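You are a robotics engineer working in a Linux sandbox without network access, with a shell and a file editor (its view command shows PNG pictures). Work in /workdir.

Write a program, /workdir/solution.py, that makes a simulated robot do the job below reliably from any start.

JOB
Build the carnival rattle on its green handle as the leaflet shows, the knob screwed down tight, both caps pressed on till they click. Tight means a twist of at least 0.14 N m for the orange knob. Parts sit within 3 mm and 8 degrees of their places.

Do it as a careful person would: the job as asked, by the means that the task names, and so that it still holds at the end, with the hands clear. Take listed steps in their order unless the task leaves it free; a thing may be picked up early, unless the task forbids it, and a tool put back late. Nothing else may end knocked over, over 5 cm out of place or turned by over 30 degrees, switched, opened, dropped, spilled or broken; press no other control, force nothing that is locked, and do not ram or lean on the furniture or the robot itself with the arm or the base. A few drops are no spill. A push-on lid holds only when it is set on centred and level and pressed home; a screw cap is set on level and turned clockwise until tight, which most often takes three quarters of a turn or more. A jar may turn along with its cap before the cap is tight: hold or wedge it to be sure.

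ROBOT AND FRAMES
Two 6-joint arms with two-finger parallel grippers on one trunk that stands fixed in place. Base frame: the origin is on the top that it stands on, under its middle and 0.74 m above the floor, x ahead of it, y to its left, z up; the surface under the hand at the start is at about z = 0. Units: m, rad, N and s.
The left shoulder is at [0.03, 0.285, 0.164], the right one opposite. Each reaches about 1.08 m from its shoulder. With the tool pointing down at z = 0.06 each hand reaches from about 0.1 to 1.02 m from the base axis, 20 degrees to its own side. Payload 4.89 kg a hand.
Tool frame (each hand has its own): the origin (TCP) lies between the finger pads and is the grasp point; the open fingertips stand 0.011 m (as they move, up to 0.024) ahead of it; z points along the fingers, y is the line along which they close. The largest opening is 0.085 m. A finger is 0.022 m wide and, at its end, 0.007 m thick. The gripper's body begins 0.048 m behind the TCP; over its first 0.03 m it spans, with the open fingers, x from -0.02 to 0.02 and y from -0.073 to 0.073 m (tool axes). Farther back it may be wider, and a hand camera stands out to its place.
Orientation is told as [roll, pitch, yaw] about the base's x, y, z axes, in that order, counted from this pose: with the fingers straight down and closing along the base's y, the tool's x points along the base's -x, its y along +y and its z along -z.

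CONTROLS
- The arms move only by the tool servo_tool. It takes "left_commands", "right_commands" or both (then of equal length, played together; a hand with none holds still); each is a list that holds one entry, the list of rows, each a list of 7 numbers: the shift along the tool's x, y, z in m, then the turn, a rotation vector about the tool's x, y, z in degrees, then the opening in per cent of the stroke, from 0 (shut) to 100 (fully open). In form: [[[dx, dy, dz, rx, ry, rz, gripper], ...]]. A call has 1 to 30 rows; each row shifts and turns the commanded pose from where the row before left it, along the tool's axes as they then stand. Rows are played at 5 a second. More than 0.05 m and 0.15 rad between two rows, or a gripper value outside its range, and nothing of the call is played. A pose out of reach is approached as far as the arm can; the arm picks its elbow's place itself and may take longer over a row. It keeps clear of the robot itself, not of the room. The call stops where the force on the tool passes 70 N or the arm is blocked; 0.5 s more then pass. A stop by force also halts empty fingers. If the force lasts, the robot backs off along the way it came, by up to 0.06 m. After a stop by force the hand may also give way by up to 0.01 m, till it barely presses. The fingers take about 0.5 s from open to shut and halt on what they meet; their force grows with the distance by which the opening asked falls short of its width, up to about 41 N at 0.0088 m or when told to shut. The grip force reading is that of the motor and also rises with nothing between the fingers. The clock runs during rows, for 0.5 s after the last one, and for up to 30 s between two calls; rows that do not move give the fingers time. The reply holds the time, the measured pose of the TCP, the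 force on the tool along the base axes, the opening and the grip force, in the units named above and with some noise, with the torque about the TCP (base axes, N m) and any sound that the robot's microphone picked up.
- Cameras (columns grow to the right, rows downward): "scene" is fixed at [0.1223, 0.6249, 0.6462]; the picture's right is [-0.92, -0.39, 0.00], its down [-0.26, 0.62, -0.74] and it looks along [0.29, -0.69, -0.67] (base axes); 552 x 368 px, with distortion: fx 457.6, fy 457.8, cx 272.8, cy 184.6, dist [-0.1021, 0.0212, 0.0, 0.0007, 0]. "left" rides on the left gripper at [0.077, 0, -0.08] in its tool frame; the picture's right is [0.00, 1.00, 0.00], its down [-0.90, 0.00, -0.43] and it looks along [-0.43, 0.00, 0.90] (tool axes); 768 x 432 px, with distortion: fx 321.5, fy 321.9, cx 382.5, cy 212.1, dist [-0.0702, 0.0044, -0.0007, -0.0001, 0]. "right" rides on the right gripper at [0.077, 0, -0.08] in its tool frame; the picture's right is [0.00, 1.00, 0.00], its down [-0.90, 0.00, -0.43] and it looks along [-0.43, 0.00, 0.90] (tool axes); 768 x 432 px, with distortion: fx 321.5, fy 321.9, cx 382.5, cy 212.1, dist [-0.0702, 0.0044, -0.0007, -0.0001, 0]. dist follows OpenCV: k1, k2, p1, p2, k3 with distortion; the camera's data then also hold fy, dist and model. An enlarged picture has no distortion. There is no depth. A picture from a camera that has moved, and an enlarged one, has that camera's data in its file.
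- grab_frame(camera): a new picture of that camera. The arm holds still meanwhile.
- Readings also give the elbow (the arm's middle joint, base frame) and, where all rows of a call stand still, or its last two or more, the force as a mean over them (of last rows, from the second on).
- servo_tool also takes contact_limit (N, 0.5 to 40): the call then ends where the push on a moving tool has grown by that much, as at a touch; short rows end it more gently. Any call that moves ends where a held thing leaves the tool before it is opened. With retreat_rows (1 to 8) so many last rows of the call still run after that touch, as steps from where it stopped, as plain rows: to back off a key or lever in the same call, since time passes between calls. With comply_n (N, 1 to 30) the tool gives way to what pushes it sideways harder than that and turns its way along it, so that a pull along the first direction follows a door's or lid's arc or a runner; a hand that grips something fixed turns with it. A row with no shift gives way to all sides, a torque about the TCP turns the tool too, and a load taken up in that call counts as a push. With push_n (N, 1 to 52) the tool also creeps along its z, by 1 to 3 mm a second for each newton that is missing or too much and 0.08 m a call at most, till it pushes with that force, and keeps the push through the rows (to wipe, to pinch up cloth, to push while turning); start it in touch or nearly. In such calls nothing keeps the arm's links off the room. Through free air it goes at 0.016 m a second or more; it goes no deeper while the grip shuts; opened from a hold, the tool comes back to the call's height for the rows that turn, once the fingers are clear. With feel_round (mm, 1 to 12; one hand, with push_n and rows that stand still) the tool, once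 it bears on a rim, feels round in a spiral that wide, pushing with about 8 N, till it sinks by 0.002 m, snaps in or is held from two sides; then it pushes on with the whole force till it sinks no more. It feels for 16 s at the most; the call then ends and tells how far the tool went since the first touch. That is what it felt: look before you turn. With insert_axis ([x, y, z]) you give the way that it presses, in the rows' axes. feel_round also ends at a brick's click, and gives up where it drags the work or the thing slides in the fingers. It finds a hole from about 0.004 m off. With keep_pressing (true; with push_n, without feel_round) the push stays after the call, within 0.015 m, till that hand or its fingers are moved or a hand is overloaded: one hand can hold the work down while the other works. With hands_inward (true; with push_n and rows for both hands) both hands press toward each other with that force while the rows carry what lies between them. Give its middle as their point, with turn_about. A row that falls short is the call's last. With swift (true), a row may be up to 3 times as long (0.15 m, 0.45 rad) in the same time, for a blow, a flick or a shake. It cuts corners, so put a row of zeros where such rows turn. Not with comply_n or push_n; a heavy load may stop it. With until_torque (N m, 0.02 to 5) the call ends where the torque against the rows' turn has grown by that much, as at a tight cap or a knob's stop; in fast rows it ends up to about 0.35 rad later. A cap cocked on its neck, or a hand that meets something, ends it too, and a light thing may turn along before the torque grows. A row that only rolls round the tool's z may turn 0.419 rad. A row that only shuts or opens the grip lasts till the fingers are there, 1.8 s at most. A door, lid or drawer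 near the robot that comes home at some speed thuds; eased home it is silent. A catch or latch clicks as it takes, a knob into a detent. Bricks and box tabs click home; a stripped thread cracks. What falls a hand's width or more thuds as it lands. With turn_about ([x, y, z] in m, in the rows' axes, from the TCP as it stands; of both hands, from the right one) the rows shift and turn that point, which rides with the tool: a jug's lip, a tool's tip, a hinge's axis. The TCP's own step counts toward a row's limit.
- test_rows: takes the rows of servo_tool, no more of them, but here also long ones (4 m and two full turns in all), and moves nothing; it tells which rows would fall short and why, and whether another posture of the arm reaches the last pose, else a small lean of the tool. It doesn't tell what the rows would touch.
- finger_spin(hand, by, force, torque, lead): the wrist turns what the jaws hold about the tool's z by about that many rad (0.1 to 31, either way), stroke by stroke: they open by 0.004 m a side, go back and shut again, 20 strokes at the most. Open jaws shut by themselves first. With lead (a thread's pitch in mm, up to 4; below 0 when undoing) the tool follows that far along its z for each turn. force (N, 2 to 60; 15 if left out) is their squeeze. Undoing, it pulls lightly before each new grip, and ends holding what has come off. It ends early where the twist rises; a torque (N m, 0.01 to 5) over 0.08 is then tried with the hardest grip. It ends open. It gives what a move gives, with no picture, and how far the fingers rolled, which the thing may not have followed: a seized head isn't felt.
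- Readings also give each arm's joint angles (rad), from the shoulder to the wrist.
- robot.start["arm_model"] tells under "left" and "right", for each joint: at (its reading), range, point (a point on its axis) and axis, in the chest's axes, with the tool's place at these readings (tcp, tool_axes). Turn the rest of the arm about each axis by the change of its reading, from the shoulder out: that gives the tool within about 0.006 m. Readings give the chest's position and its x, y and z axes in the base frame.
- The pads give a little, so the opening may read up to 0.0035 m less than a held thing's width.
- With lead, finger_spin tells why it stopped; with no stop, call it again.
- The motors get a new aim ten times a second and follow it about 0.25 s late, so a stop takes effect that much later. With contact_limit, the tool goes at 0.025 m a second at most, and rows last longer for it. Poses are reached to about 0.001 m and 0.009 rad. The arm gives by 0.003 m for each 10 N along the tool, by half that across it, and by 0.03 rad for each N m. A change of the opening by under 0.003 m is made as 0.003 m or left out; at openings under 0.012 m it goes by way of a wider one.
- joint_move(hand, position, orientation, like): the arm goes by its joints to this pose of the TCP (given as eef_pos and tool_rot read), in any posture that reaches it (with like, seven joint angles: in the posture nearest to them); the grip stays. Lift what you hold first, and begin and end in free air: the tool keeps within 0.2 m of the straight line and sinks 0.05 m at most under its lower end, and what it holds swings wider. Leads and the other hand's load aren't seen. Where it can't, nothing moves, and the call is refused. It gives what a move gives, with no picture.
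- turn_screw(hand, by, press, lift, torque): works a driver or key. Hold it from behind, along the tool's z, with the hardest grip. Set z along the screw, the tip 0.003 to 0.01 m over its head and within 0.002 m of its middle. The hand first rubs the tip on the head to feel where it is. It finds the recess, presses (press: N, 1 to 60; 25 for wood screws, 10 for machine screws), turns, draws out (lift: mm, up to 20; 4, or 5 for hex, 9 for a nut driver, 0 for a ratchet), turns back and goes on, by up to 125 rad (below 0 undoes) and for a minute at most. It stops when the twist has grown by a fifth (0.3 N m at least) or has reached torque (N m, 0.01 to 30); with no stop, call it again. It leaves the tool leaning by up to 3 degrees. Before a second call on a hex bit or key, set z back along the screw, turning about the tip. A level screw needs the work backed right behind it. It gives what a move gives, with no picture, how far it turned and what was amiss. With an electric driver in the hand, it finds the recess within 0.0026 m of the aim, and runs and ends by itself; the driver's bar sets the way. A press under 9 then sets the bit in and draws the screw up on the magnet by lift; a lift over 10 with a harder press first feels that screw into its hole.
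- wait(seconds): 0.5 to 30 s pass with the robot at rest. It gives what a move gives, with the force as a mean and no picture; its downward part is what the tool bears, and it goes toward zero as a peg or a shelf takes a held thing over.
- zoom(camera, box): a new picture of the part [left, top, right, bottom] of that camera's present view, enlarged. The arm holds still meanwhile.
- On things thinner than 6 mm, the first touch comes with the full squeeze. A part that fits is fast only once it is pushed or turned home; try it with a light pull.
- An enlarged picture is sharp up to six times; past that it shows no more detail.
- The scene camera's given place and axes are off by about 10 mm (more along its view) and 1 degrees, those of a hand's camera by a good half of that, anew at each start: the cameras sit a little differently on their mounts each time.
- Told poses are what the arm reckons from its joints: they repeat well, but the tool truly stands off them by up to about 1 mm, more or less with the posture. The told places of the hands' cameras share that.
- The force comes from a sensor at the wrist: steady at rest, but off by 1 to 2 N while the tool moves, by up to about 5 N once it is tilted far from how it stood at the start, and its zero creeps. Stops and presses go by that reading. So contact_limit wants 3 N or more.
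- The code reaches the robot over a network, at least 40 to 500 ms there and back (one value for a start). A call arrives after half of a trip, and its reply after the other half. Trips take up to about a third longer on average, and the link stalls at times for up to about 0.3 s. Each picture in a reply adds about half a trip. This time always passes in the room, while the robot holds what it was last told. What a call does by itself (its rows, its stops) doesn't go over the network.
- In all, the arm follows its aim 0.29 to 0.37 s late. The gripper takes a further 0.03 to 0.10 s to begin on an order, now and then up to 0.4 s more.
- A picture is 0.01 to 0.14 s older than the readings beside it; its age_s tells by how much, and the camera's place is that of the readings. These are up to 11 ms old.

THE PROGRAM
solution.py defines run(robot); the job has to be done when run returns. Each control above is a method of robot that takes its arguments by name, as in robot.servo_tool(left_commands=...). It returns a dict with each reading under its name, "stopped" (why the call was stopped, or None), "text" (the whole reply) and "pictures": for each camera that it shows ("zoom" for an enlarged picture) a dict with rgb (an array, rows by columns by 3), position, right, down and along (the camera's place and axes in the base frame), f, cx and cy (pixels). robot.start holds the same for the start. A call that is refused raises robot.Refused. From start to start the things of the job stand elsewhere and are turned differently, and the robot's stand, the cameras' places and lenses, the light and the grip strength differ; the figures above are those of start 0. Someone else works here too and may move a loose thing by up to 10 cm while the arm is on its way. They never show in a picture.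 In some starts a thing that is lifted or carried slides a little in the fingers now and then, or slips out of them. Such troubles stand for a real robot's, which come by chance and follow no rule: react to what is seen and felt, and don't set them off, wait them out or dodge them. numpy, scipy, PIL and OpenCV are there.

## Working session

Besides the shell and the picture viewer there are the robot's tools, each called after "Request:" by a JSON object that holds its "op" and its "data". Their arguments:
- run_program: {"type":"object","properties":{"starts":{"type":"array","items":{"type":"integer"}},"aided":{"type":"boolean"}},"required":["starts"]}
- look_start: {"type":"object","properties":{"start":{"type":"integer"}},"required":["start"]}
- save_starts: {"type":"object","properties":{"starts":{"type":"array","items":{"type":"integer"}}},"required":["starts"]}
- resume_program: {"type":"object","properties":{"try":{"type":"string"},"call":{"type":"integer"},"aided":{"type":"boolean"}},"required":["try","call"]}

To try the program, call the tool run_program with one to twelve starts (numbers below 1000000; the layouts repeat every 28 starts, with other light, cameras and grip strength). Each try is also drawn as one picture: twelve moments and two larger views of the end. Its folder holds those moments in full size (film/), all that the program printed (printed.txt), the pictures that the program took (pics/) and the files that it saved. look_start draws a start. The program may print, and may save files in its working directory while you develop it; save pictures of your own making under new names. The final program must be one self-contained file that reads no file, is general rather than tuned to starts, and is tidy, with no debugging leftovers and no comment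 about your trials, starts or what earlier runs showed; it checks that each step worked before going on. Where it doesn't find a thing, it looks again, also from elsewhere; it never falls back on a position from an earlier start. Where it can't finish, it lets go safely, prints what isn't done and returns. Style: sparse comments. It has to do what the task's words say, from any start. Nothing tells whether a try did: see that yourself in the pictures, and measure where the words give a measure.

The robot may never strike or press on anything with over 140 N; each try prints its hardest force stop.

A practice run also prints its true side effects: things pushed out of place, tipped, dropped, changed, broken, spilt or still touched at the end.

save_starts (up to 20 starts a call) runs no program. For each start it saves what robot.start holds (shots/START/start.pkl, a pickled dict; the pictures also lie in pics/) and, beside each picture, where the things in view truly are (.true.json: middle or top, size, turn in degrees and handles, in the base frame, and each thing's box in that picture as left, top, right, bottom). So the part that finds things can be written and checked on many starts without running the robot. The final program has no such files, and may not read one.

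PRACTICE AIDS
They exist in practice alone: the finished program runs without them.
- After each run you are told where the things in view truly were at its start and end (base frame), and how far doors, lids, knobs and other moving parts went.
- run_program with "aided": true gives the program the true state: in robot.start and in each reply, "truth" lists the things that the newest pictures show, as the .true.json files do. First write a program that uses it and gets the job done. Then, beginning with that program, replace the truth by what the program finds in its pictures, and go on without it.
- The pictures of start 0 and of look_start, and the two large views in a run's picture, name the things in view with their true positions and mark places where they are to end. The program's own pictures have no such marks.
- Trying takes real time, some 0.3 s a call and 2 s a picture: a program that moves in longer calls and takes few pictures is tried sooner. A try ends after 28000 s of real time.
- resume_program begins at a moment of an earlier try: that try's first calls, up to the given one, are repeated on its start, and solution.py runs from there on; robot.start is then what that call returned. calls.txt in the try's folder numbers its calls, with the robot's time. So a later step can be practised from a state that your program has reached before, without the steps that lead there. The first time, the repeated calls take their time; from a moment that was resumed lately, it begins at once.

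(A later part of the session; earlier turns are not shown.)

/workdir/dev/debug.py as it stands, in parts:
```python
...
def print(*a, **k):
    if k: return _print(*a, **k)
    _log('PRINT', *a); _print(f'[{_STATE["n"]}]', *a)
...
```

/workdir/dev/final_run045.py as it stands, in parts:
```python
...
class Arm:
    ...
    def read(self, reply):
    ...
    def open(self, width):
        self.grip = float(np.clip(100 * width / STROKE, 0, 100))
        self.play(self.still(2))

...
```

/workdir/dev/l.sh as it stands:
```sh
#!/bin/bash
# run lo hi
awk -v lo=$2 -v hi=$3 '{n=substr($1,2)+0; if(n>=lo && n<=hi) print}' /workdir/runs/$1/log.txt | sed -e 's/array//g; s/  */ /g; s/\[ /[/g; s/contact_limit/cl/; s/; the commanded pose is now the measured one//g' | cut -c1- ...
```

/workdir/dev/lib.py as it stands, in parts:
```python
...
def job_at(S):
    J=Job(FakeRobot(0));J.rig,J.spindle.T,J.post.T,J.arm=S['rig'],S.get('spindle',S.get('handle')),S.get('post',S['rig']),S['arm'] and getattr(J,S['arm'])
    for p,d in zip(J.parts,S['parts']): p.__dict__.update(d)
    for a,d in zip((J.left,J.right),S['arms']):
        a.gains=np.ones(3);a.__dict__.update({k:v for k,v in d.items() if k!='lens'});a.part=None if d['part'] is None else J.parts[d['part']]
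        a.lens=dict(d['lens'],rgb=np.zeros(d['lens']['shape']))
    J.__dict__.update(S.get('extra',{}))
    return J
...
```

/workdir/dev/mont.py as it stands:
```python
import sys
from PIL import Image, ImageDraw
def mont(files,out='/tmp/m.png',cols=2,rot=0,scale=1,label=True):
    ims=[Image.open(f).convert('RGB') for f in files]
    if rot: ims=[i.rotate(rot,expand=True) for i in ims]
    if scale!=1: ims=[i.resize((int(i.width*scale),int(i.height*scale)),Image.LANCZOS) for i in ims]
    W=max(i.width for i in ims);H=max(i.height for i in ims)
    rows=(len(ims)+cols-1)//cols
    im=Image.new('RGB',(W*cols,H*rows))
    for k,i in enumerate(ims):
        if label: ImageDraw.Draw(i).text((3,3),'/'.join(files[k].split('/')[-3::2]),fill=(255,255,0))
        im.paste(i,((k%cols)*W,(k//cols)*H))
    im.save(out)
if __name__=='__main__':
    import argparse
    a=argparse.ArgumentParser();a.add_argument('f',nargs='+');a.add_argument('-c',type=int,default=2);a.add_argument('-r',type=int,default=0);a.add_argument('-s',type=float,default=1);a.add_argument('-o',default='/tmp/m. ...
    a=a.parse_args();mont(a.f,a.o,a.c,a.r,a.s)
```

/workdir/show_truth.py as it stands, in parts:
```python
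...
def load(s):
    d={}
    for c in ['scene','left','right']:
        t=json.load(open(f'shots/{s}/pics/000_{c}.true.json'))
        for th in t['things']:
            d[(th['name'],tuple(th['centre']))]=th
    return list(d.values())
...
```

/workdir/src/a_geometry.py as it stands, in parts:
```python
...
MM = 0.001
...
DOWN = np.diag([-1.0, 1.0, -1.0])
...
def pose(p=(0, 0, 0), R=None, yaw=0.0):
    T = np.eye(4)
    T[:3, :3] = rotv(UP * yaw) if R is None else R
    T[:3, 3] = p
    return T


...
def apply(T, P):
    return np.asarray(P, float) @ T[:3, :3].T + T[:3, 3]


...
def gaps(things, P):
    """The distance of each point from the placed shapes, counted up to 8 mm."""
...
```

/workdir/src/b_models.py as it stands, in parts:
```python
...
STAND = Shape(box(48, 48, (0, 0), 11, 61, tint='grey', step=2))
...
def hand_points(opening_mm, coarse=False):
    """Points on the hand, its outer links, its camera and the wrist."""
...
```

```bash
cd /workdir && for r in 1 3 5; do echo "== $r"; grep -E "stroke|PRINT|TROUBLE|passed|70 N|blocked" runs/053_start$r/log.txt | sed -e 's/array//g; s/  */ /g' | cut -c1-230 | head -24; done
```

```text
== 1
[254 484s] stroke knob [79.95 2.05] tip [92.95 26.63 20.62] z [ 0.23 -0.65 -0.72] shift [-17.89 -16. ] False
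[277 625s] stroke knob [73.08 -9.43] tip [66.8 -3.09 38.68] z [-0.06 0.69 -0.72] shift [ -7.1 -22.93] True
[283 645s] servo l 8 {'contact_limit': 6} p [248.6 73.1 54.2] r [ -0.2 -43.3 4.3] F [-1. 0.5 0.7] M [-0.04 -0.35 -0.13] w 0.0 stopped in row 8 (left hand): the force on the tool passed its limit at 70 N (the readings are from afte
[284 646s] servo l 2 p [248.3 73. 54.1] r [ 0. -43.7 4.6] F [-1.3 0.8 2.1] M [-0.07 -0.32 -0.17] w 0.0 stops so far: 1, the hardest at 70 N
[285 647s] servo l 2 {'contact_limit': 6} p [246. 73.1 54. ] r [ -0.1 -44. 4.7] F [-0.7 1. 2.3] M [-0.05 -0.23 -0.12] w 0.0 stops so far: 1, the hardest at 70 N
[286 649s] servo l 2 p [245.9 73.1 56.1] r [ 0. -43.9 4.6] F [-1.2 1. -0.5] M [-0.09 -0.27 -0.18] w 0.0 stops so far: 1, the hardest at 70 N
[287 651s] servo l 6 p [232.2 71.8 70.6] r [ -0.1 -43.9 4.7] F [-1.4 0.6 -0.2] M [-0.04 -0.27 -0.13] w 0.0 stops so far: 1, the hardest at 70 N
[288 652s] servo l 4 p [197.5 69.4 107.1] r [ -0.1 -44. 4.7] F [-1.6 0.4 -1. ] M [-0.03 -0.36 -0.11] w 0.0 stops so far: 1, the hardest at 70 N
[289 654s] servo l 4 p [197.5 69.5 209.6] r [ -0.1 -43.9 4.7] F [-1.7 0.7 -0.5] M [-0.05 -0.33 -0.15] w 0.0 stops so far: 1, the hardest at 70 N
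[290 658s] servo l 12 p [377.1 70.2 295.7] r [ 0.1 21.9 0. ] F [-1.3 -0.7 0. ] M [ 0.07 -0.16 -0.01] w 0.0847 stops so far: 1, the hardest at 70 N
[292 660s] servo l 6 p [275. 186.3 232.2] r [ 0.1 21.8 0. ] F [-0.3 -0.6 0. ] M [ 0.09 -0.03 0. ] w 0.0847 stops so far: 1, the hardest at 70 N
[294 662s] servo l 6 p [275.3 16.8 233.1] r [ 0.2 21.9 0. ] F [-0.5 0.1 -0.8] M [0. 0.02 0.03] w 0.0847 stops so far: 1, the hardest at 70 N
[296 668s] servo l 4 p [283.9 99.2 232.8] r [-0.2 22.3 -0.1] F [-0.3 -1. -0.3] M [ 0.12 -0.03 -0.03] w 0.0847 stops so far: 1, the hardest at 70 N
[298 670s] servo l 5 p [333.8 -20.1 233.4] r [-0.1 22.3 -0.1] F [-0.4 0.2 -0.5] M [-0.04 0. 0.04] w 0.0847 stops so far: 1, the hardest at 70 N
[300 676s] servo l 5 p [398.8 125.4 233.1] r [ 0.1 21.9 0. ] F [-0.7 -0.6 -0.3] M [ 0.07 -0.06 0.01] w 0.0847 stops so far: 1, the hardest at 70 N
[302 678s] servo l 6 p [349.2 -45.7 233.3] r [ 0.2 21.9 0. ] F [-0.4 -0.5 -0.3] M [0.06 0. 0.02] w 0.0847 stops so far: 1, the hardest at 70 N
[304 684s] servo l 5 p [271.7 72.6 232.9] r [-0.1 21.9 0. ] F [-0.4 -0.9 -0.5] M [ 0.12 -0.01 -0.01] w 0.0847 stops so far: 1, the hardest at 70 N
[306 686s] servo l 5 p [371.2 -26.2 232.4] r [ 0. 21.9 0. ] F [-0.9 0. -0.4] M [-0.01 -0.07 0.02] w 0.0847 stops so far: 1, the hardest at 70 N
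[308 692s] servo l 4 p [435. -73.1 273.9] r [ 0. 21.9 0. ] F [-0.1 -0.6 -0.3] M [0.07 0.03 0. ] w 0.0847 stops so far: 1, the hardest at 70 N
[310 694s] servo l 9 p [275.2 185.3 232.4] r [ 0. 21.9 0. ] F [-0.4 -1. 0. ] M [ 0.13 -0.03 -0.02] w 0.0847 stops so far: 1, the hardest at 70 N
[312 697s] servo l 6 p [275.6 16.7 233.1] r [ 0. 21.9 0. ] F [-1.2 -0.1 0. ] M [ 0.01 -0.12 0.03] w 0.0847 stops so far: 1, the hardest at 70 N
[314 702s] servo l 4 p [284.1 114.3 232.8] r [ 0. 22.2 0.2] F [-0.5 -1.1 -0.3] M [ 0.14 -0.03 -0.03] w 0.0847 stops so far: 1, the hardest at 70 N
[316 705s] servo l 5 p [404.2 64.9 232.3] r [ 0. 22.3 0.2] F [-0.6 -0.3 -0.3] M [ 0.03 -0.03 0.01] w 0.0847 stops so far: 1, the hardest at 70 N
[318 710s] servo l 5 p [353.7 189.1 232.6] r [ 0. 21.8 -0.3] F [-0.6 -1. -0.4] M [ 0.14 -0.04 -0.02] w 0.0847 stops so far: 1, the hardest at 70 N
== 3
[159 333s] TROUBLE the block did not go on
[159 333s] PRINT Trying again: the block did not go on
[295 645s] finge r 0 {'hand': 'right', 'by': 31, 'force': 15, 'torque': 0.25, 'lead': 1.0} p [288.3 -15.1 162.1] r [ 0.3 -0.5 -103.8] F [-0.1 0.3 0.2] M [-0.03 -0.02 -0.02] w 0.0416 fingers rolled: 18.326 | strokes: 7
[296 666s] finge r 0 {'hand': 'right', 'by': 31, 'force': 15, 'torque': 0.25, 'lead': 1.0} p [288.3 -15. 161.9] r [ 0. 0.6 41.8] F [0.1 0.3 0.1] M [-0.03 0.02 -0.02] w 0.0416 the twist at the wrist rose to the torque asked for fin
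[342 808s] stroke second cap [ 45.75 -12.37] tip [51.57 -2.22 31.75] z [ 0. 0.61 -0.79] shift [ 5.95 -37.53] True
[444 1015s] PRINT end 1015 s, cpu 163
== 5
[260 563s] finge r 0 {'hand': 'right', 'by': 31, 'force': 15, 'torque': 0.25, 'lead': 1.0} p [238.4 -14.9 164.5] r [ 0. -0.6 -104.4] F [-0.2 -0.6 0.4] M [ 0.1 -0.02 0. ] w 0.0419 fingers rolled: 18.326 | strokes: 7
[261 586s] finge r 0 {'hand': 'right', 'by': 31, 'force': 15, 'torque': 0.25, 'lead': 1.0} p [238.6 -13.9 164.4] r [ 0.3 0.3 86.1] F [-0.4 -1. 0.2] M [ 0.15 -0.06 0. ] w 0.0416 the twist at the wrist rose to the torque asked for f
[285 664s] stroke first cap [63.77 -2.87] tip [63.39 -9.61 32.16] z [ 0.02 -0.64 -0.77] shift [-10.29 48.93] True
[345 821s] stroke first cap [63.76 -2.48] tip [54.64 8.65 20.39] z [-0.12 -0.66 -0.74] shift [ 3.52 -7.18] False
[385 923s] stroke first cap [64.68 -5.79] tip [61.7 4.29 20.49] z [-0.05 -0.68 -0.73] shift [ 0.99 -7.94] False
[432 1045s] stroke first cap [ 65.37 -10.48] tip [66.04 -1.31 20.49] z [ 0.06 -0.68 -0.73] shift [-2.51 -7.59] False
[461 1183s] stroke first cap [ 64.23 -15.31] tip [62.3 -7.15 30.12] z [-0.01 0.47 -0.89] shift [ -2.98 -37.88] True
[492 1258s] TROUBLE there is no way to take the first cap
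[492 1258s] PRINT Trying again: there is no way to take the first cap
[599 1545s] stroke first cap [ 64.98 -14.48] tip [68.93 -5.85 30.79] z [ 0.03 0.52 -0.85] shift [ -1.12 -29.98] True
[726 1856s] stroke second cap [ 63.75 -12.72] tip [56.99 -1.68 30.95] z [ 0.02 0.54 -0.84] shift [ 1.52 -29.96] True
[748 1901s] PRINT end 1901 s, cpu 871
```

```bash
cd /workdir && bash dev/l.sh 053_start1 254 285 260 | grep -v "fit "; bash dev/l.sh 053_start1 283 283 700;  grep -E "study knob" runs/053_start1/log.txt | cut -c1-150 | tail -22
```

```text
[254 484s] stroke knob [79.95 2.05] tip [92.95 26.63 20.62] z [0.23 -0.65 -0.72] shift [-17.89 -16. ] False
[255 536s] servo l 22 p [378.2 62.7 202.3] r [0. -44.2 -160.2] F [-0.5 0.4 -0.7] M [-0.06 0.11 0.09] w 0.0 
[256 542s] servo l 24 {'cl': 8} p [378.4 62.3 89.5] r [-0.3 -43.8 -160.5] F [-0.4 0.1 -0.8] M [-0.03 0.11 0.08] w 0.0 
[257 546s] servo l 16 {'cl': 6} p [330.5 46.9 39.3] r [0.4 -43.7 -161. ] F [-0.4 0.9 -0.7] M [-0.1 0.1 0.15] w 0.0 
[258 548s] servo l 9 {'cl': 4} p [330.8 46.9 36.1] r [0.3 -43.7 -160.9] F [-0.7 0.5 0.1] M [-0.06 0.1 0.11] w 0.0 stopped in row 6 (left hand): the force on the tool changed by as much as was asked; the commanded pose now lies on the row's line, as far along a
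[259 549s] servo l 2 p [330.9 47. 37.3] r [-0.3 -43.8 -160.5] F [-0.6 0.6 -0.5] M [-0.07 0.07 0.13] w 0.0 
[260 551s] servo l 8 {'cl': 6} p [320.2 59.1 36.5] r [-0.2 -44. -160.4] F [-0.5 -0.2 -0.5] M [0. 0.1 0.05] w 0.0 stopped in row 7 (left hand): the force on the tool changed by as much as was asked; the commanded pose now lies on the row's line, as far along as
[261 552s] servo l 2 p [320.3 59. 36.6] r [0.5 -43.8 -160.9] F [-0.4 0.3 -0.7] M [-0.06 0.12 0.1 ] w 0.0 
[262 554s] servo l 4 {'cl': 6} p [314.6 65.1 37.6] r [-0.2 -44. -160.5] F [-0.4 0.2 -0.4] M [-0.03 0.08 0.07] w 0.0 stopped in row 4 (left hand): the force on the tool changed by as much as was asked; the commanded pose now lies on the row's line, as far along
[263 555s] servo l 2 p [316.6 62.5 41. ] r [-0.1 -43.9 -160.5] F [-0.7 0.1 -0.3] M [-0.03 0.05 0.07] w 0.0 
[264 557s] servo l 5 p [330.4 67. 55. ] r [-0.1 -43.9 -160.5] F [-0.8 -0.4 -0.7] M [0.01 0.07 0.02] w 0.0 
[265 559s] servo l 4 p [362.4 78.5 91.7] r [-0.1 -43.9 -160.5] F [-0.7 0.3 -1.3] M [-0.09 0.13 0.09] w 0.0 
[266 560s] servo l 4 p [362.6 78.6 209.8] r [-0.1 -43.9 -160.5] F [-0.4 0.5 -1.4] M [-0.1 0.17 0.09] w 0.0 
[266 560s] >> scan
[267 566s] servo l 22 p [381.8 71.3 310.8] r [-0.1 22.2 -0.4] F [-1.1 0.1 -0.8] M [-0.03 -0.07 0.01] w 0.0853 
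[268 566s] >>> study:knob
[269 568s] servo l 6 p [233.8 150.2 233. ] r [0.1 21.9 0.3] F [-0.2 0. -0.1] M [0. -0.01 0.03] w 0.0853 
[271 570s] servo l 6 p [234.2 -19.3 232.8] r [0.1 21.9 0.2] F [-0.5 0.5 -0.7] M [-0.09 0.01 0.06] w 0.0853 
[272 570s] study knob (([73.08, -9.43, 20.02]), ([0.1, -0.1, 92.4]), 0)
[272 570s] >> plan:knob
[273 582s] servo l 20 p [420.9 679.8 379.3] r [-0.1 0.2 -0.1] F [-1.4 -0.4 -0.1] M [0.05 -0.22 0.01] w 0.0853 
[273 582s] >> set_aside:knob
[273 582s] >>> plan:knob
[274 587s] servo r 2 p [420.7 -679.7 379.6] r [0.1 0.1 0.2] F [-0.1 0.7 0. ] M [-0.08 0.01 -0.01] w 0.0847 
[275 594s] servo l 2 p [420.2 680.1 379.8] r [0. 0.2 -0.1] F [-1.3 -0.1 -0.2] M [0.03 -0.21 0.01] w 0.0853 
[275 594s] >> hand_over:knob
[275 594s] >> slide:knob
[276 625s] servo r 2 p [419.9 -680.2 379.7] r [0.1 0.1 0.2] F [-0.2 0. 0. ] M [0.02 -0.02 -0.01] w 0.0847 
[277 625s] stroke knob [73.08 -9.43] tip [66.8 -3.09 38.68] z [-0.06 0.69 -0.72] shift [-7.1 -22.93] True
[278 631s] servo l 18 p [221.9 62.1 199.5] r [0.4 -44. 4.4] F [-1.5 1. -0.2] M [-0.08 -0.26 -0.16] w 0.0 
[279 636s] servo l 20 {'cl': 8} p [221.9 62.1 107. ] r [-0.1 -44.2 4.8] F [-1.2 1.4 -0.2] M [-0.14 -0.25 -0.19] w 0.0 
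[280 639s] servo l 15 {'cl': 6} p [269. 66. 57.] r [-0.1 -44.2 4.8] F [-1.3 0.6 -0.4] M [-0.07 -0.28 -0.12] w 0.0 
[281 641s] servo l 9 {'cl': 4} p [269. 66. 54.2] r [-0.1 -44.2 4.8] F [-1.3 1.1 0.3] M [-0.12 -0.3 -0.17] w 0.0 stopped in row 7 (left hand): the force on the tool changed by as much as was asked; the commanded pose now lies on the row's line, as far along as 
[282 643s] servo l 2 p [269.2 66. 54.2] r [0.1 -43.6 4.2] F [-1. 0.8 3.3] M [-0.04 -0.36 -0.1 ] w 0.0 
[283 645s] servo l 8 {'cl': 6} p [248.6 73.1 54.2] r [-0.2 -43.3 4.3] F [-1. 0.5 0.7] M [-0.04 -0.35 -0.13] w 0.0 stopped in row 8 (left hand): the force on the tool passed its limit at 70 N (the readings are from after the stop) stops so far: 1, the hardest a
[284 646s] servo l 2 p [248.3 73. 54.1] r [0. -43.7 4.6] F [-1.3 0.8 2.1] M [-0.07 -0.32 -0.17] w 0.0 stops so far: 1, the hardest at 70 N
[285 647s] servo l 2 {'cl': 6} p [246. 73.1 54. ] r [-0.1 -44. 4.7] F [-0.7 1. 2.3] M [-0.05 -0.23 -0.12] w 0.0 stops so far: 1, the hardest at 70 N
[283 645s] servo l 8 {'cl': 6} p [248.6 73.1 54.2] r [-0.2 -43.3 4.3] F [-1. 0.5 0.7] M [-0.04 -0.35 -0.13] w 0.0 stopped in row 8 (left hand): the force on the tool passed its limit at 70 N (the readings are from after the stop) stops so far: 1, the hardest at 70 N | stopped in row 8 (left hand): the force on the tool passed its limit at 70 N (the readings are from after the stop)
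[272 570s] study knob (array([73.08, -9.43, 20.02]), array([ 0.1, -0.1, 92.4]), 0)
[295 662s] study knob None
[299 670s] study knob None
[303 678s] study knob None
[307 686s] study knob None
[313 697s] study knob None
[317 705s] study knob None
[321 713s] study knob None
[325 720s] study knob None
[331 732s] study knob None
[335 741s] study knob None
[339 748s] study knob None
[343 756s] study knob None
[349 766s] study knob None
[353 774s] study knob (array([ 66.71, -31.15,  20.02]), array([ 0.1, -0.1, 91.8]), 0)
[378 821s] study knob (array([ -0.36,   0.34, 149.31]), array([ 0. , -0.2,  0.2]), 0)
```

```bash
cd /workdir && bash dev/l.sh 053_start5 285 295 200; bash dev/l.sh 053_start5 461 472 200; grep -E "(study|glance) (first|second) cap \(|> fit|PRINT" runs/053_start5/log.txt | sed -e 's/array//g; s/  */ /g'| cut -c1-120 | tail -28
```

```text
[285 664s] stroke first cap [63.77 -2.87] tip [63.39 -9.61 32.16] z [0.02 -0.64 -0.77] shift [-10.29 48.93] True
[286 678s] servo r 18 p [287.5 -75.9 210.1] r [-0.3 39.7 1.3] F [0.2 -0.6 1.2] M [0.05 -0.1 -0.01] w 0.0 
[287 684s] servo r 23 {'cl': 8} p [289.5 -76.1 105.7] r [-0.2 39.6 1.3] F [-0.3 -0.4 1.5] M [0.03 -0.17 0.03] w 0.0 
[288 688s] servo r 15 {'cl': 6} p [246.1 -76.9 52.3] r [-0.3 39.7 1.4] F [2.4 0.9 2.5] M [-0.09 -0.03 0.17] w 0.0 
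[289 689s] servo r 9 {'cl': 4} p [245.2 -76.6 51. ] r [-0.4 39.8 1.4] F [0.6 -0.2 1.1] M [0.05 -0.09 0.02] w 0.0 stopped in row 3 (right hand): the force on the tool changed by as much as was asked; t
[290 690s] servo r 2 p [245.5 -76.9 50.8] r [0.1 40. 1.8] F [1.5 2.2 3. ] M [-0.13 -0.09 0.13] w 0.0 
[291 694s] servo r 14 {'cl': 6} p [292.9 -68.6 48.6] r [0.3 40. 1.4] F [-0.4 -0.5 1.2] M [0.03 -0.16 0.01] w 0.0 
[292 695s] servo r 2 p [293.2 -68.6 50.5] r [0.3 40. 1.4] F [-0.2 -0.5 0.4] M [0.03 -0.06 -0.01] w 0.0 
[293 697s] servo r 6 p [305.4 -69.2 66.1] r [0.3 40. 1.4] F [-0.4 -0.1 1.1] M [-0.02 -0.15 0.03] w 0.0 
[294 699s] servo r 4 p [337.9 -68.1 105. ] r [0.3 40. 1.4] F [-0.6 -0.2 0.6] M [-0.01 -0.14 0.03] w 0.0 
[295 700s] servo r 4 p [338. -69.4 210.2] r [0.7 40.1 1.5] F [-0.2 0.1 0.6] M [-0.03 -0.09 0.04] w 0.0 
[295 700s] >> scan
[461 1183s] stroke first cap [64.23 -15.31] tip [62.3 -7.15 30.12] z [-0.01 0.47 -0.89] shift [-2.98 -37.88] True
[462 1189s] servo r 18 p [187.3 -76.7 198.7] r [-0.2 -27.6 0.7] F [-0.3 -0.9 0.5] M [0.13 -0.01 0.04] w 0.0 
[463 1194s] servo r 19 {'cl': 8} p [188.6 -77.4 113.5] r [-0.2 -27.6 0.7] F [-0.9 -0.8 0.1] M [0.12 -0.09 0.04] w 0.0 
[464 1197s] servo r 15 {'cl': 6} p [219.6 -77.1 52.6] r [0.3 -27.8 0.5] F [-0.8 -1.1 0.7] M [0.16 -0.03 0.06] w 0.0 
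[465 1199s] servo r 9 {'cl': 4} p [219.5 -76.9 48.9] r [0.3 -27.8 0.5] F [-0.6 -0.5 1.4] M [0.09 -0.1 0.03] w 0.0 stopped in row 7 (right hand): the force on the tool changed by as much as was asked; 
[466 1201s] servo r 2 p [219.6 -76.7 48.9] r [-0.2 -27.6 1.2] F [-0.5 -0.5 3. ] M [0.08 -0.09 0.02] w 0.0 
[467 1204s] servo r 11 {'cl': 6} p [182.4 -73.9 46.8] r [0.1 -27.7 0.8] F [-0.2 -0.5 0. ] M [0.08 -0.01 0. ] w 0.0 
[468 1205s] servo r 2 p [182.4 -73.9 50. ] r [0.1 -27.7 0.8] F [-0.2 -1. -0.6] M [0.14 -0.06 0.03] w 0.0 
[469 1207s] servo r 6 p [173.4 -73.5 67.9] r [0.1 -27.7 0.8] F [-0.7 0. -0.1] M [0.02 -0.09 -0.04] w 0.0 
[470 1209s] servo r 4 p [149.9 -74.7 111.9] r [0.1 -27.8 0.8] F [-0.1 -0.7 0. ] M [0.1 -0.01 0.01] w 0.0 
[471 1210s] servo r 4 p [150.2 -74.3 210.8] r [0.1 -27.7 0.8] F [-0.8 -0.3 -0.1] M [0.06 -0.1 -0.02] w 0.0 
[471 1210s] >> scan
[472 1214s] servo r 9 p [347.7 -50.9 305.2] r [0.1 22.1 -0.1] F [-0.5 -0.2 1.2] M [-0.01 -0.12 0.01] w 0.0851 
[35 52s] glance first cap (([178.01, -26.24, 17.05]), ([-0. , 0. , 90.2]), 0)
[36 52s] glance second cap (([80.32, 26.73, 17.05]), ([-0. , -0. , 90.2]), 0)
[46 85s] glance first cap (([179.79, -25.64, 17.37]), ([-0. , 0. , 90.2]), 0)
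[64 129s] > fit:blue plate
[92 187s] > fit:cog
[118 240s] > fit:block
[146 293s] > fit:tongue
[177 350s] > fit:checked plate
[204 396s] > fit:washer
[228 438s] > fit:knob
[263 590s] > fit:first cap
[323 746s] study first cap (([63.76, -2.48, 17.01]), ([-0. , 0.1, 97.7]), 0)
[361 872s] study first cap (([64.68, -5.79, 17.55]), ([65.4, 75. , 74.9]), 90)
[401 963s] study first cap (([ 65.37, -10.48, 17. ]), ([ 0. , 0. , 90.2]), 0)
[450 1095s] study first cap (([ 64.23, -15.31, 17. ]), ([ 0. , -0. , 90.2]), 0)
[489 1243s] study first cap (([ 90.02, 13.29, 112.12]), ([-15.9, 143.1, 98.3]), 111)
[492 1258s] PRINT Trying again: there is no way to take the first cap
[492 1258s] > fit:first cap
[495 1268s] glance second cap (([80.36, 26.76, 17.02]), ([-0. , -0. , 97.7]), 0)
[552 1380s] study first cap (([ 64.98, -14.48, 17. ]), ([ 0. , -0. , 90.2]), 0)
[565 1444s] glance second cap (([81.16, 27.14, 17.26]), ([-0. , -0. , 97.7]), 0)
[619 1596s] study first cap (([240.06, 99.82, 17. ]), ([-0. , 0. , 90.2]), 0)
[687 1733s] study second cap (([ 63.75, -12.72, 17. ]), ([ 0. , -0. , 90.2]), 0)
[692 1746s] glance first cap (([240.09, 99.69, 17.45]), ([ 0. , 0. , 90.2]), 0)
[712 1775s] study first cap (([119.74, 11.66, 139.7 ]), ([ 0.3, -0. , 0.7]), 0)
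[717 1787s] > fit:second cap
[748 1901s] PRINT end 1901 s, cpu 871
```

```bash
cd /workdir && bash dev/l.sh 053_start1 290 303 170 | grep -v servo; ls runs/053_start1/v029* runs/053_start1/v035*; python3 - <<'EOF'
import sys; sys.path.insert(0,'dev')
from mont import mont
mont([f'runs/053_start1/v{n:04d}.jpg' for n in (291,293,295,351,353)],'/tmp/m.png',3,0.62)
EOF
```

```text
[291 658s] >>> study:knob
[295 662s] fit 293 scan/study:knob 0.0 150 (([26.23, -127.06, 31.9 ]), ([38.03, -124.39, -103.6 ]))
[295 662s] fit 295 scan/study:knob 0.0 183 (([26.23, -127.06, 31.9 ]), ([38.03, -124.39, -103.6 ]))
[295 662s] study knob None
[295 662s] >>> study:knob
[299 670s] fit 297 scan/study:knob 0.52 38 (([89.14, -7.51, 117.25]), ([3.88, -3.14, 105. ]))
[299 670s] fit 299 scan/study:knob 0.52 15 (([89.14, -7.51, 117.25]), ([3.88, -3.14, 105. ]))
[299 670s] study knob None
[299 670s] >>> study:knob
[303 678s] fit 301 scan/study:knob 0.51 69 (([49.71, 9.57, 124.5 ]), ([76.37, -9.9 , 13.01]))
[303 678s] fit 303 scan/study:knob 0.51 78 (([49.71, 9.57, 124.5 ]), ([76.37, -9.9 , 13.01]))
[303 678s] study knob None
[303 678s] >>> study:knob
runs/053_start1/v0291.jpg
runs/053_start1/v0293.jpg
runs/053_start1/v0295.jpg
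runs/053_start1/v0297.jpg
runs/053_start1/v0299.jpg
runs/053_start1/v0351.jpg
runs/053_start1/v0353.jpg
runs/053_start1/v0358.jpg
```

View /tmp/m.png

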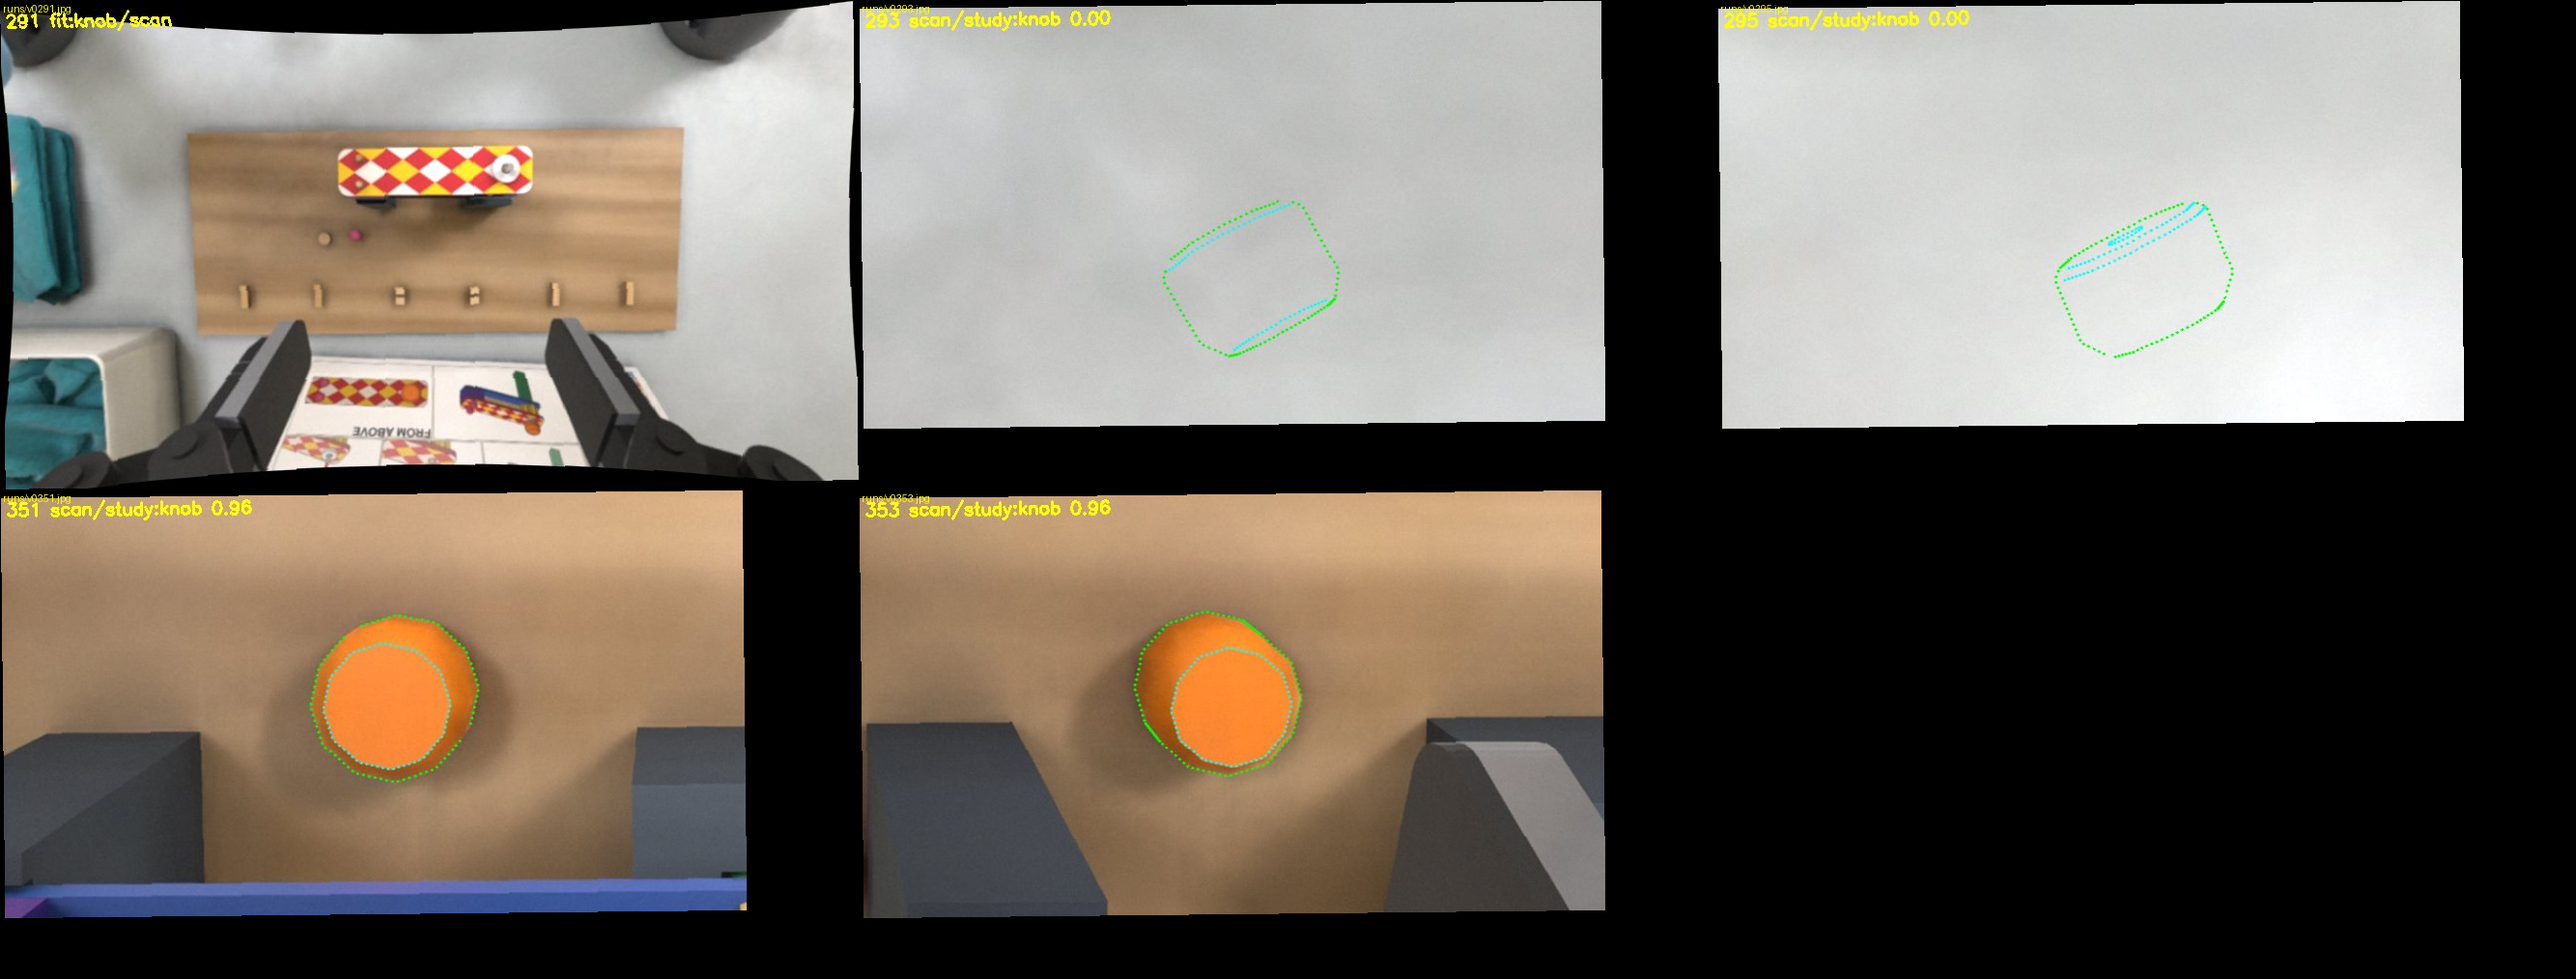

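```bash
cd /workdir && cat > /tmp/q.py <<'EOF'
exec(open('/workdir/dev/lib.py').read())
D=pickle.load(open('/workdir/runs/053_start5/debug.pkl','rb'))
S=D['snaps'][max(k for k in D['snaps'] if k<=285)]
J=job_at(S); J.arm=J.right
for p,r in (((246.1,-76.9,52.3),(-0.3,39.7,1.4)),((245.5,-76.9,50.8),(0.1,40,1.8))):
    T=pose(np.array(p)*MM,Rotation.from_euler('xyz',r,degrees=True).as_matrix()@DOWN)
    H=hand_points(0)
    for t in [J.spindle,J.post]+J.parts:
        if t.T is None: continue
        g=gaps([(t.shape,t.T)],apply(T,H)); k=g.argmin()
        if g[k]<6*MM: print(getattr(t,'name','rig'),round(g[k]*1e3,1),H[k]*1e3)
    g=gaps([(STAND,J.rig)],apply(T,H)); k=g.argmin(); print('stand',round(g[k]*1e3,1),H[k]*1e3)
    print()
EOF
python3 /tmp/q.py; bash dev/l.sh 053_start5 287 290 140
```

```text
rig 2.4 [  7.   -41.38 -34.97]
blue plate 0.0 [ 20.   35.  -43.7]
block 5.6 [ 20.  -35.  -43.7]
first cap 3.6 [-11.     0.    24.03]
stand 2.8 [ -8.57  35.   -17.97]

rig 2.1 [  7.   -41.38 -34.97]
blue plate -0.4 [ 20.   35.  -43.7]
first cap 2.1 [-11.    -2.53  24.03]
stand 2.7 [ -8.57  35.   -17.97]

[287 684s] servo r 23 {'cl': 8} p [289.5 -76.1 105.7] r [-0.2 39.6 1.3] F [-0.3 -0.4 1.5] M [0.03 -0.17 0.03] w 0.0 
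[288 688s] servo r 15 {'cl': 6} p [246.1 -76.9 52.3] r [-0.3 39.7 1.4] F [2.4 0.9 2.5] M [-0.09 -0.03 0.17] w 0.0 
[289 689s] servo r 9 {'cl': 4} p [245.2 -76.6 51. ] r [-0.4 39.8 1.4] F [0.6 -0.2 1.1] M [0.05 -0.09 0.02] w 0.0 stopped in row 3 (right han
[290 690s] servo r 2 p [245.5 -76.9 50.8] r [0.1 40. 1.8] F [1.5 2.2 3. ] M [-0.13 -0.09 0.13] w 0.0 
```

```bash
cd /workdir; ls; ls src dev; wc -l src/*.py; cat dev/build.py
```

```text
dev
pics
runs
shots
show_truth.py
solution.py
src
src_v1
src_v2
src_v3
src_v4_sweep
src_v5
src_v6
src_v7
src_v8
start0
dev:
an1.py
an2.py
an3.py
base0.py
build.py
c1.py
c2.py
cal1.py
cal2.py
cal3.py
cal4.py
cal5.py
cal6.py
cal7.py
col1.py
debug.py
e_cut.py
e_drag.py
e_drop.py
e_lean.py
e_map.py
e_reach.py
e_shape.py
e_under.py
exp1.py
final_run039.py
final_run045.py
fit2.py
fitdim.py
l.sh
lib.py
models_fit.py
mont.py
motion0.py
mounts.pkl
plan1.py
s.sh
sub.py
t1.py
t10.py
t11.py
t12.py
t13.py
t2.py
t3.py
t4.py
t5.py
t6.py
t7.py
t8.py
t9.py
u.sh
v.py

src:
a_geometry.py
b_models.py
c_vision.py
d_arm.py
e_bench.py
f_job.py
  230 src/a_geometry.py
  157 src/b_models.py
  201 src/c_vision.py
  198 src/d_arm.py
  374 src/e_bench.py
  699 src/f_job.py
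 1859 total
import sys,glob,pickle,base64,argparse
a=argparse.ArgumentParser();a.add_argument('--final',action='store_true');a.add_argument('--resume',nargs=2);a.add_argument('--exp');a=a.parse_args()
s=''.join(open(f).read() for f in sorted(glob.glob('/workdir/src/*.py')))
if not a.final:
    s+=open('/workdir/dev/debug.py').read()
    if a.resume:
        S=pickle.load(open(f'/workdir/runs/{a.resume[0]}/debug.pkl','rb'))['snaps'][int(a.resume[1])];S['n']=int(a.resume[1])
        s+=f'import base64\nRESUME = pickle.loads(base64.b64decode({base64.b64encode(pickle.dumps(S))!r}))\n'
    if a.exp: s+=open(a.exp).read()
open('/workdir/solution.py','w').write(s);compile(s,'solution.py','exec');print(len(s.split('\n')),'lines')
```

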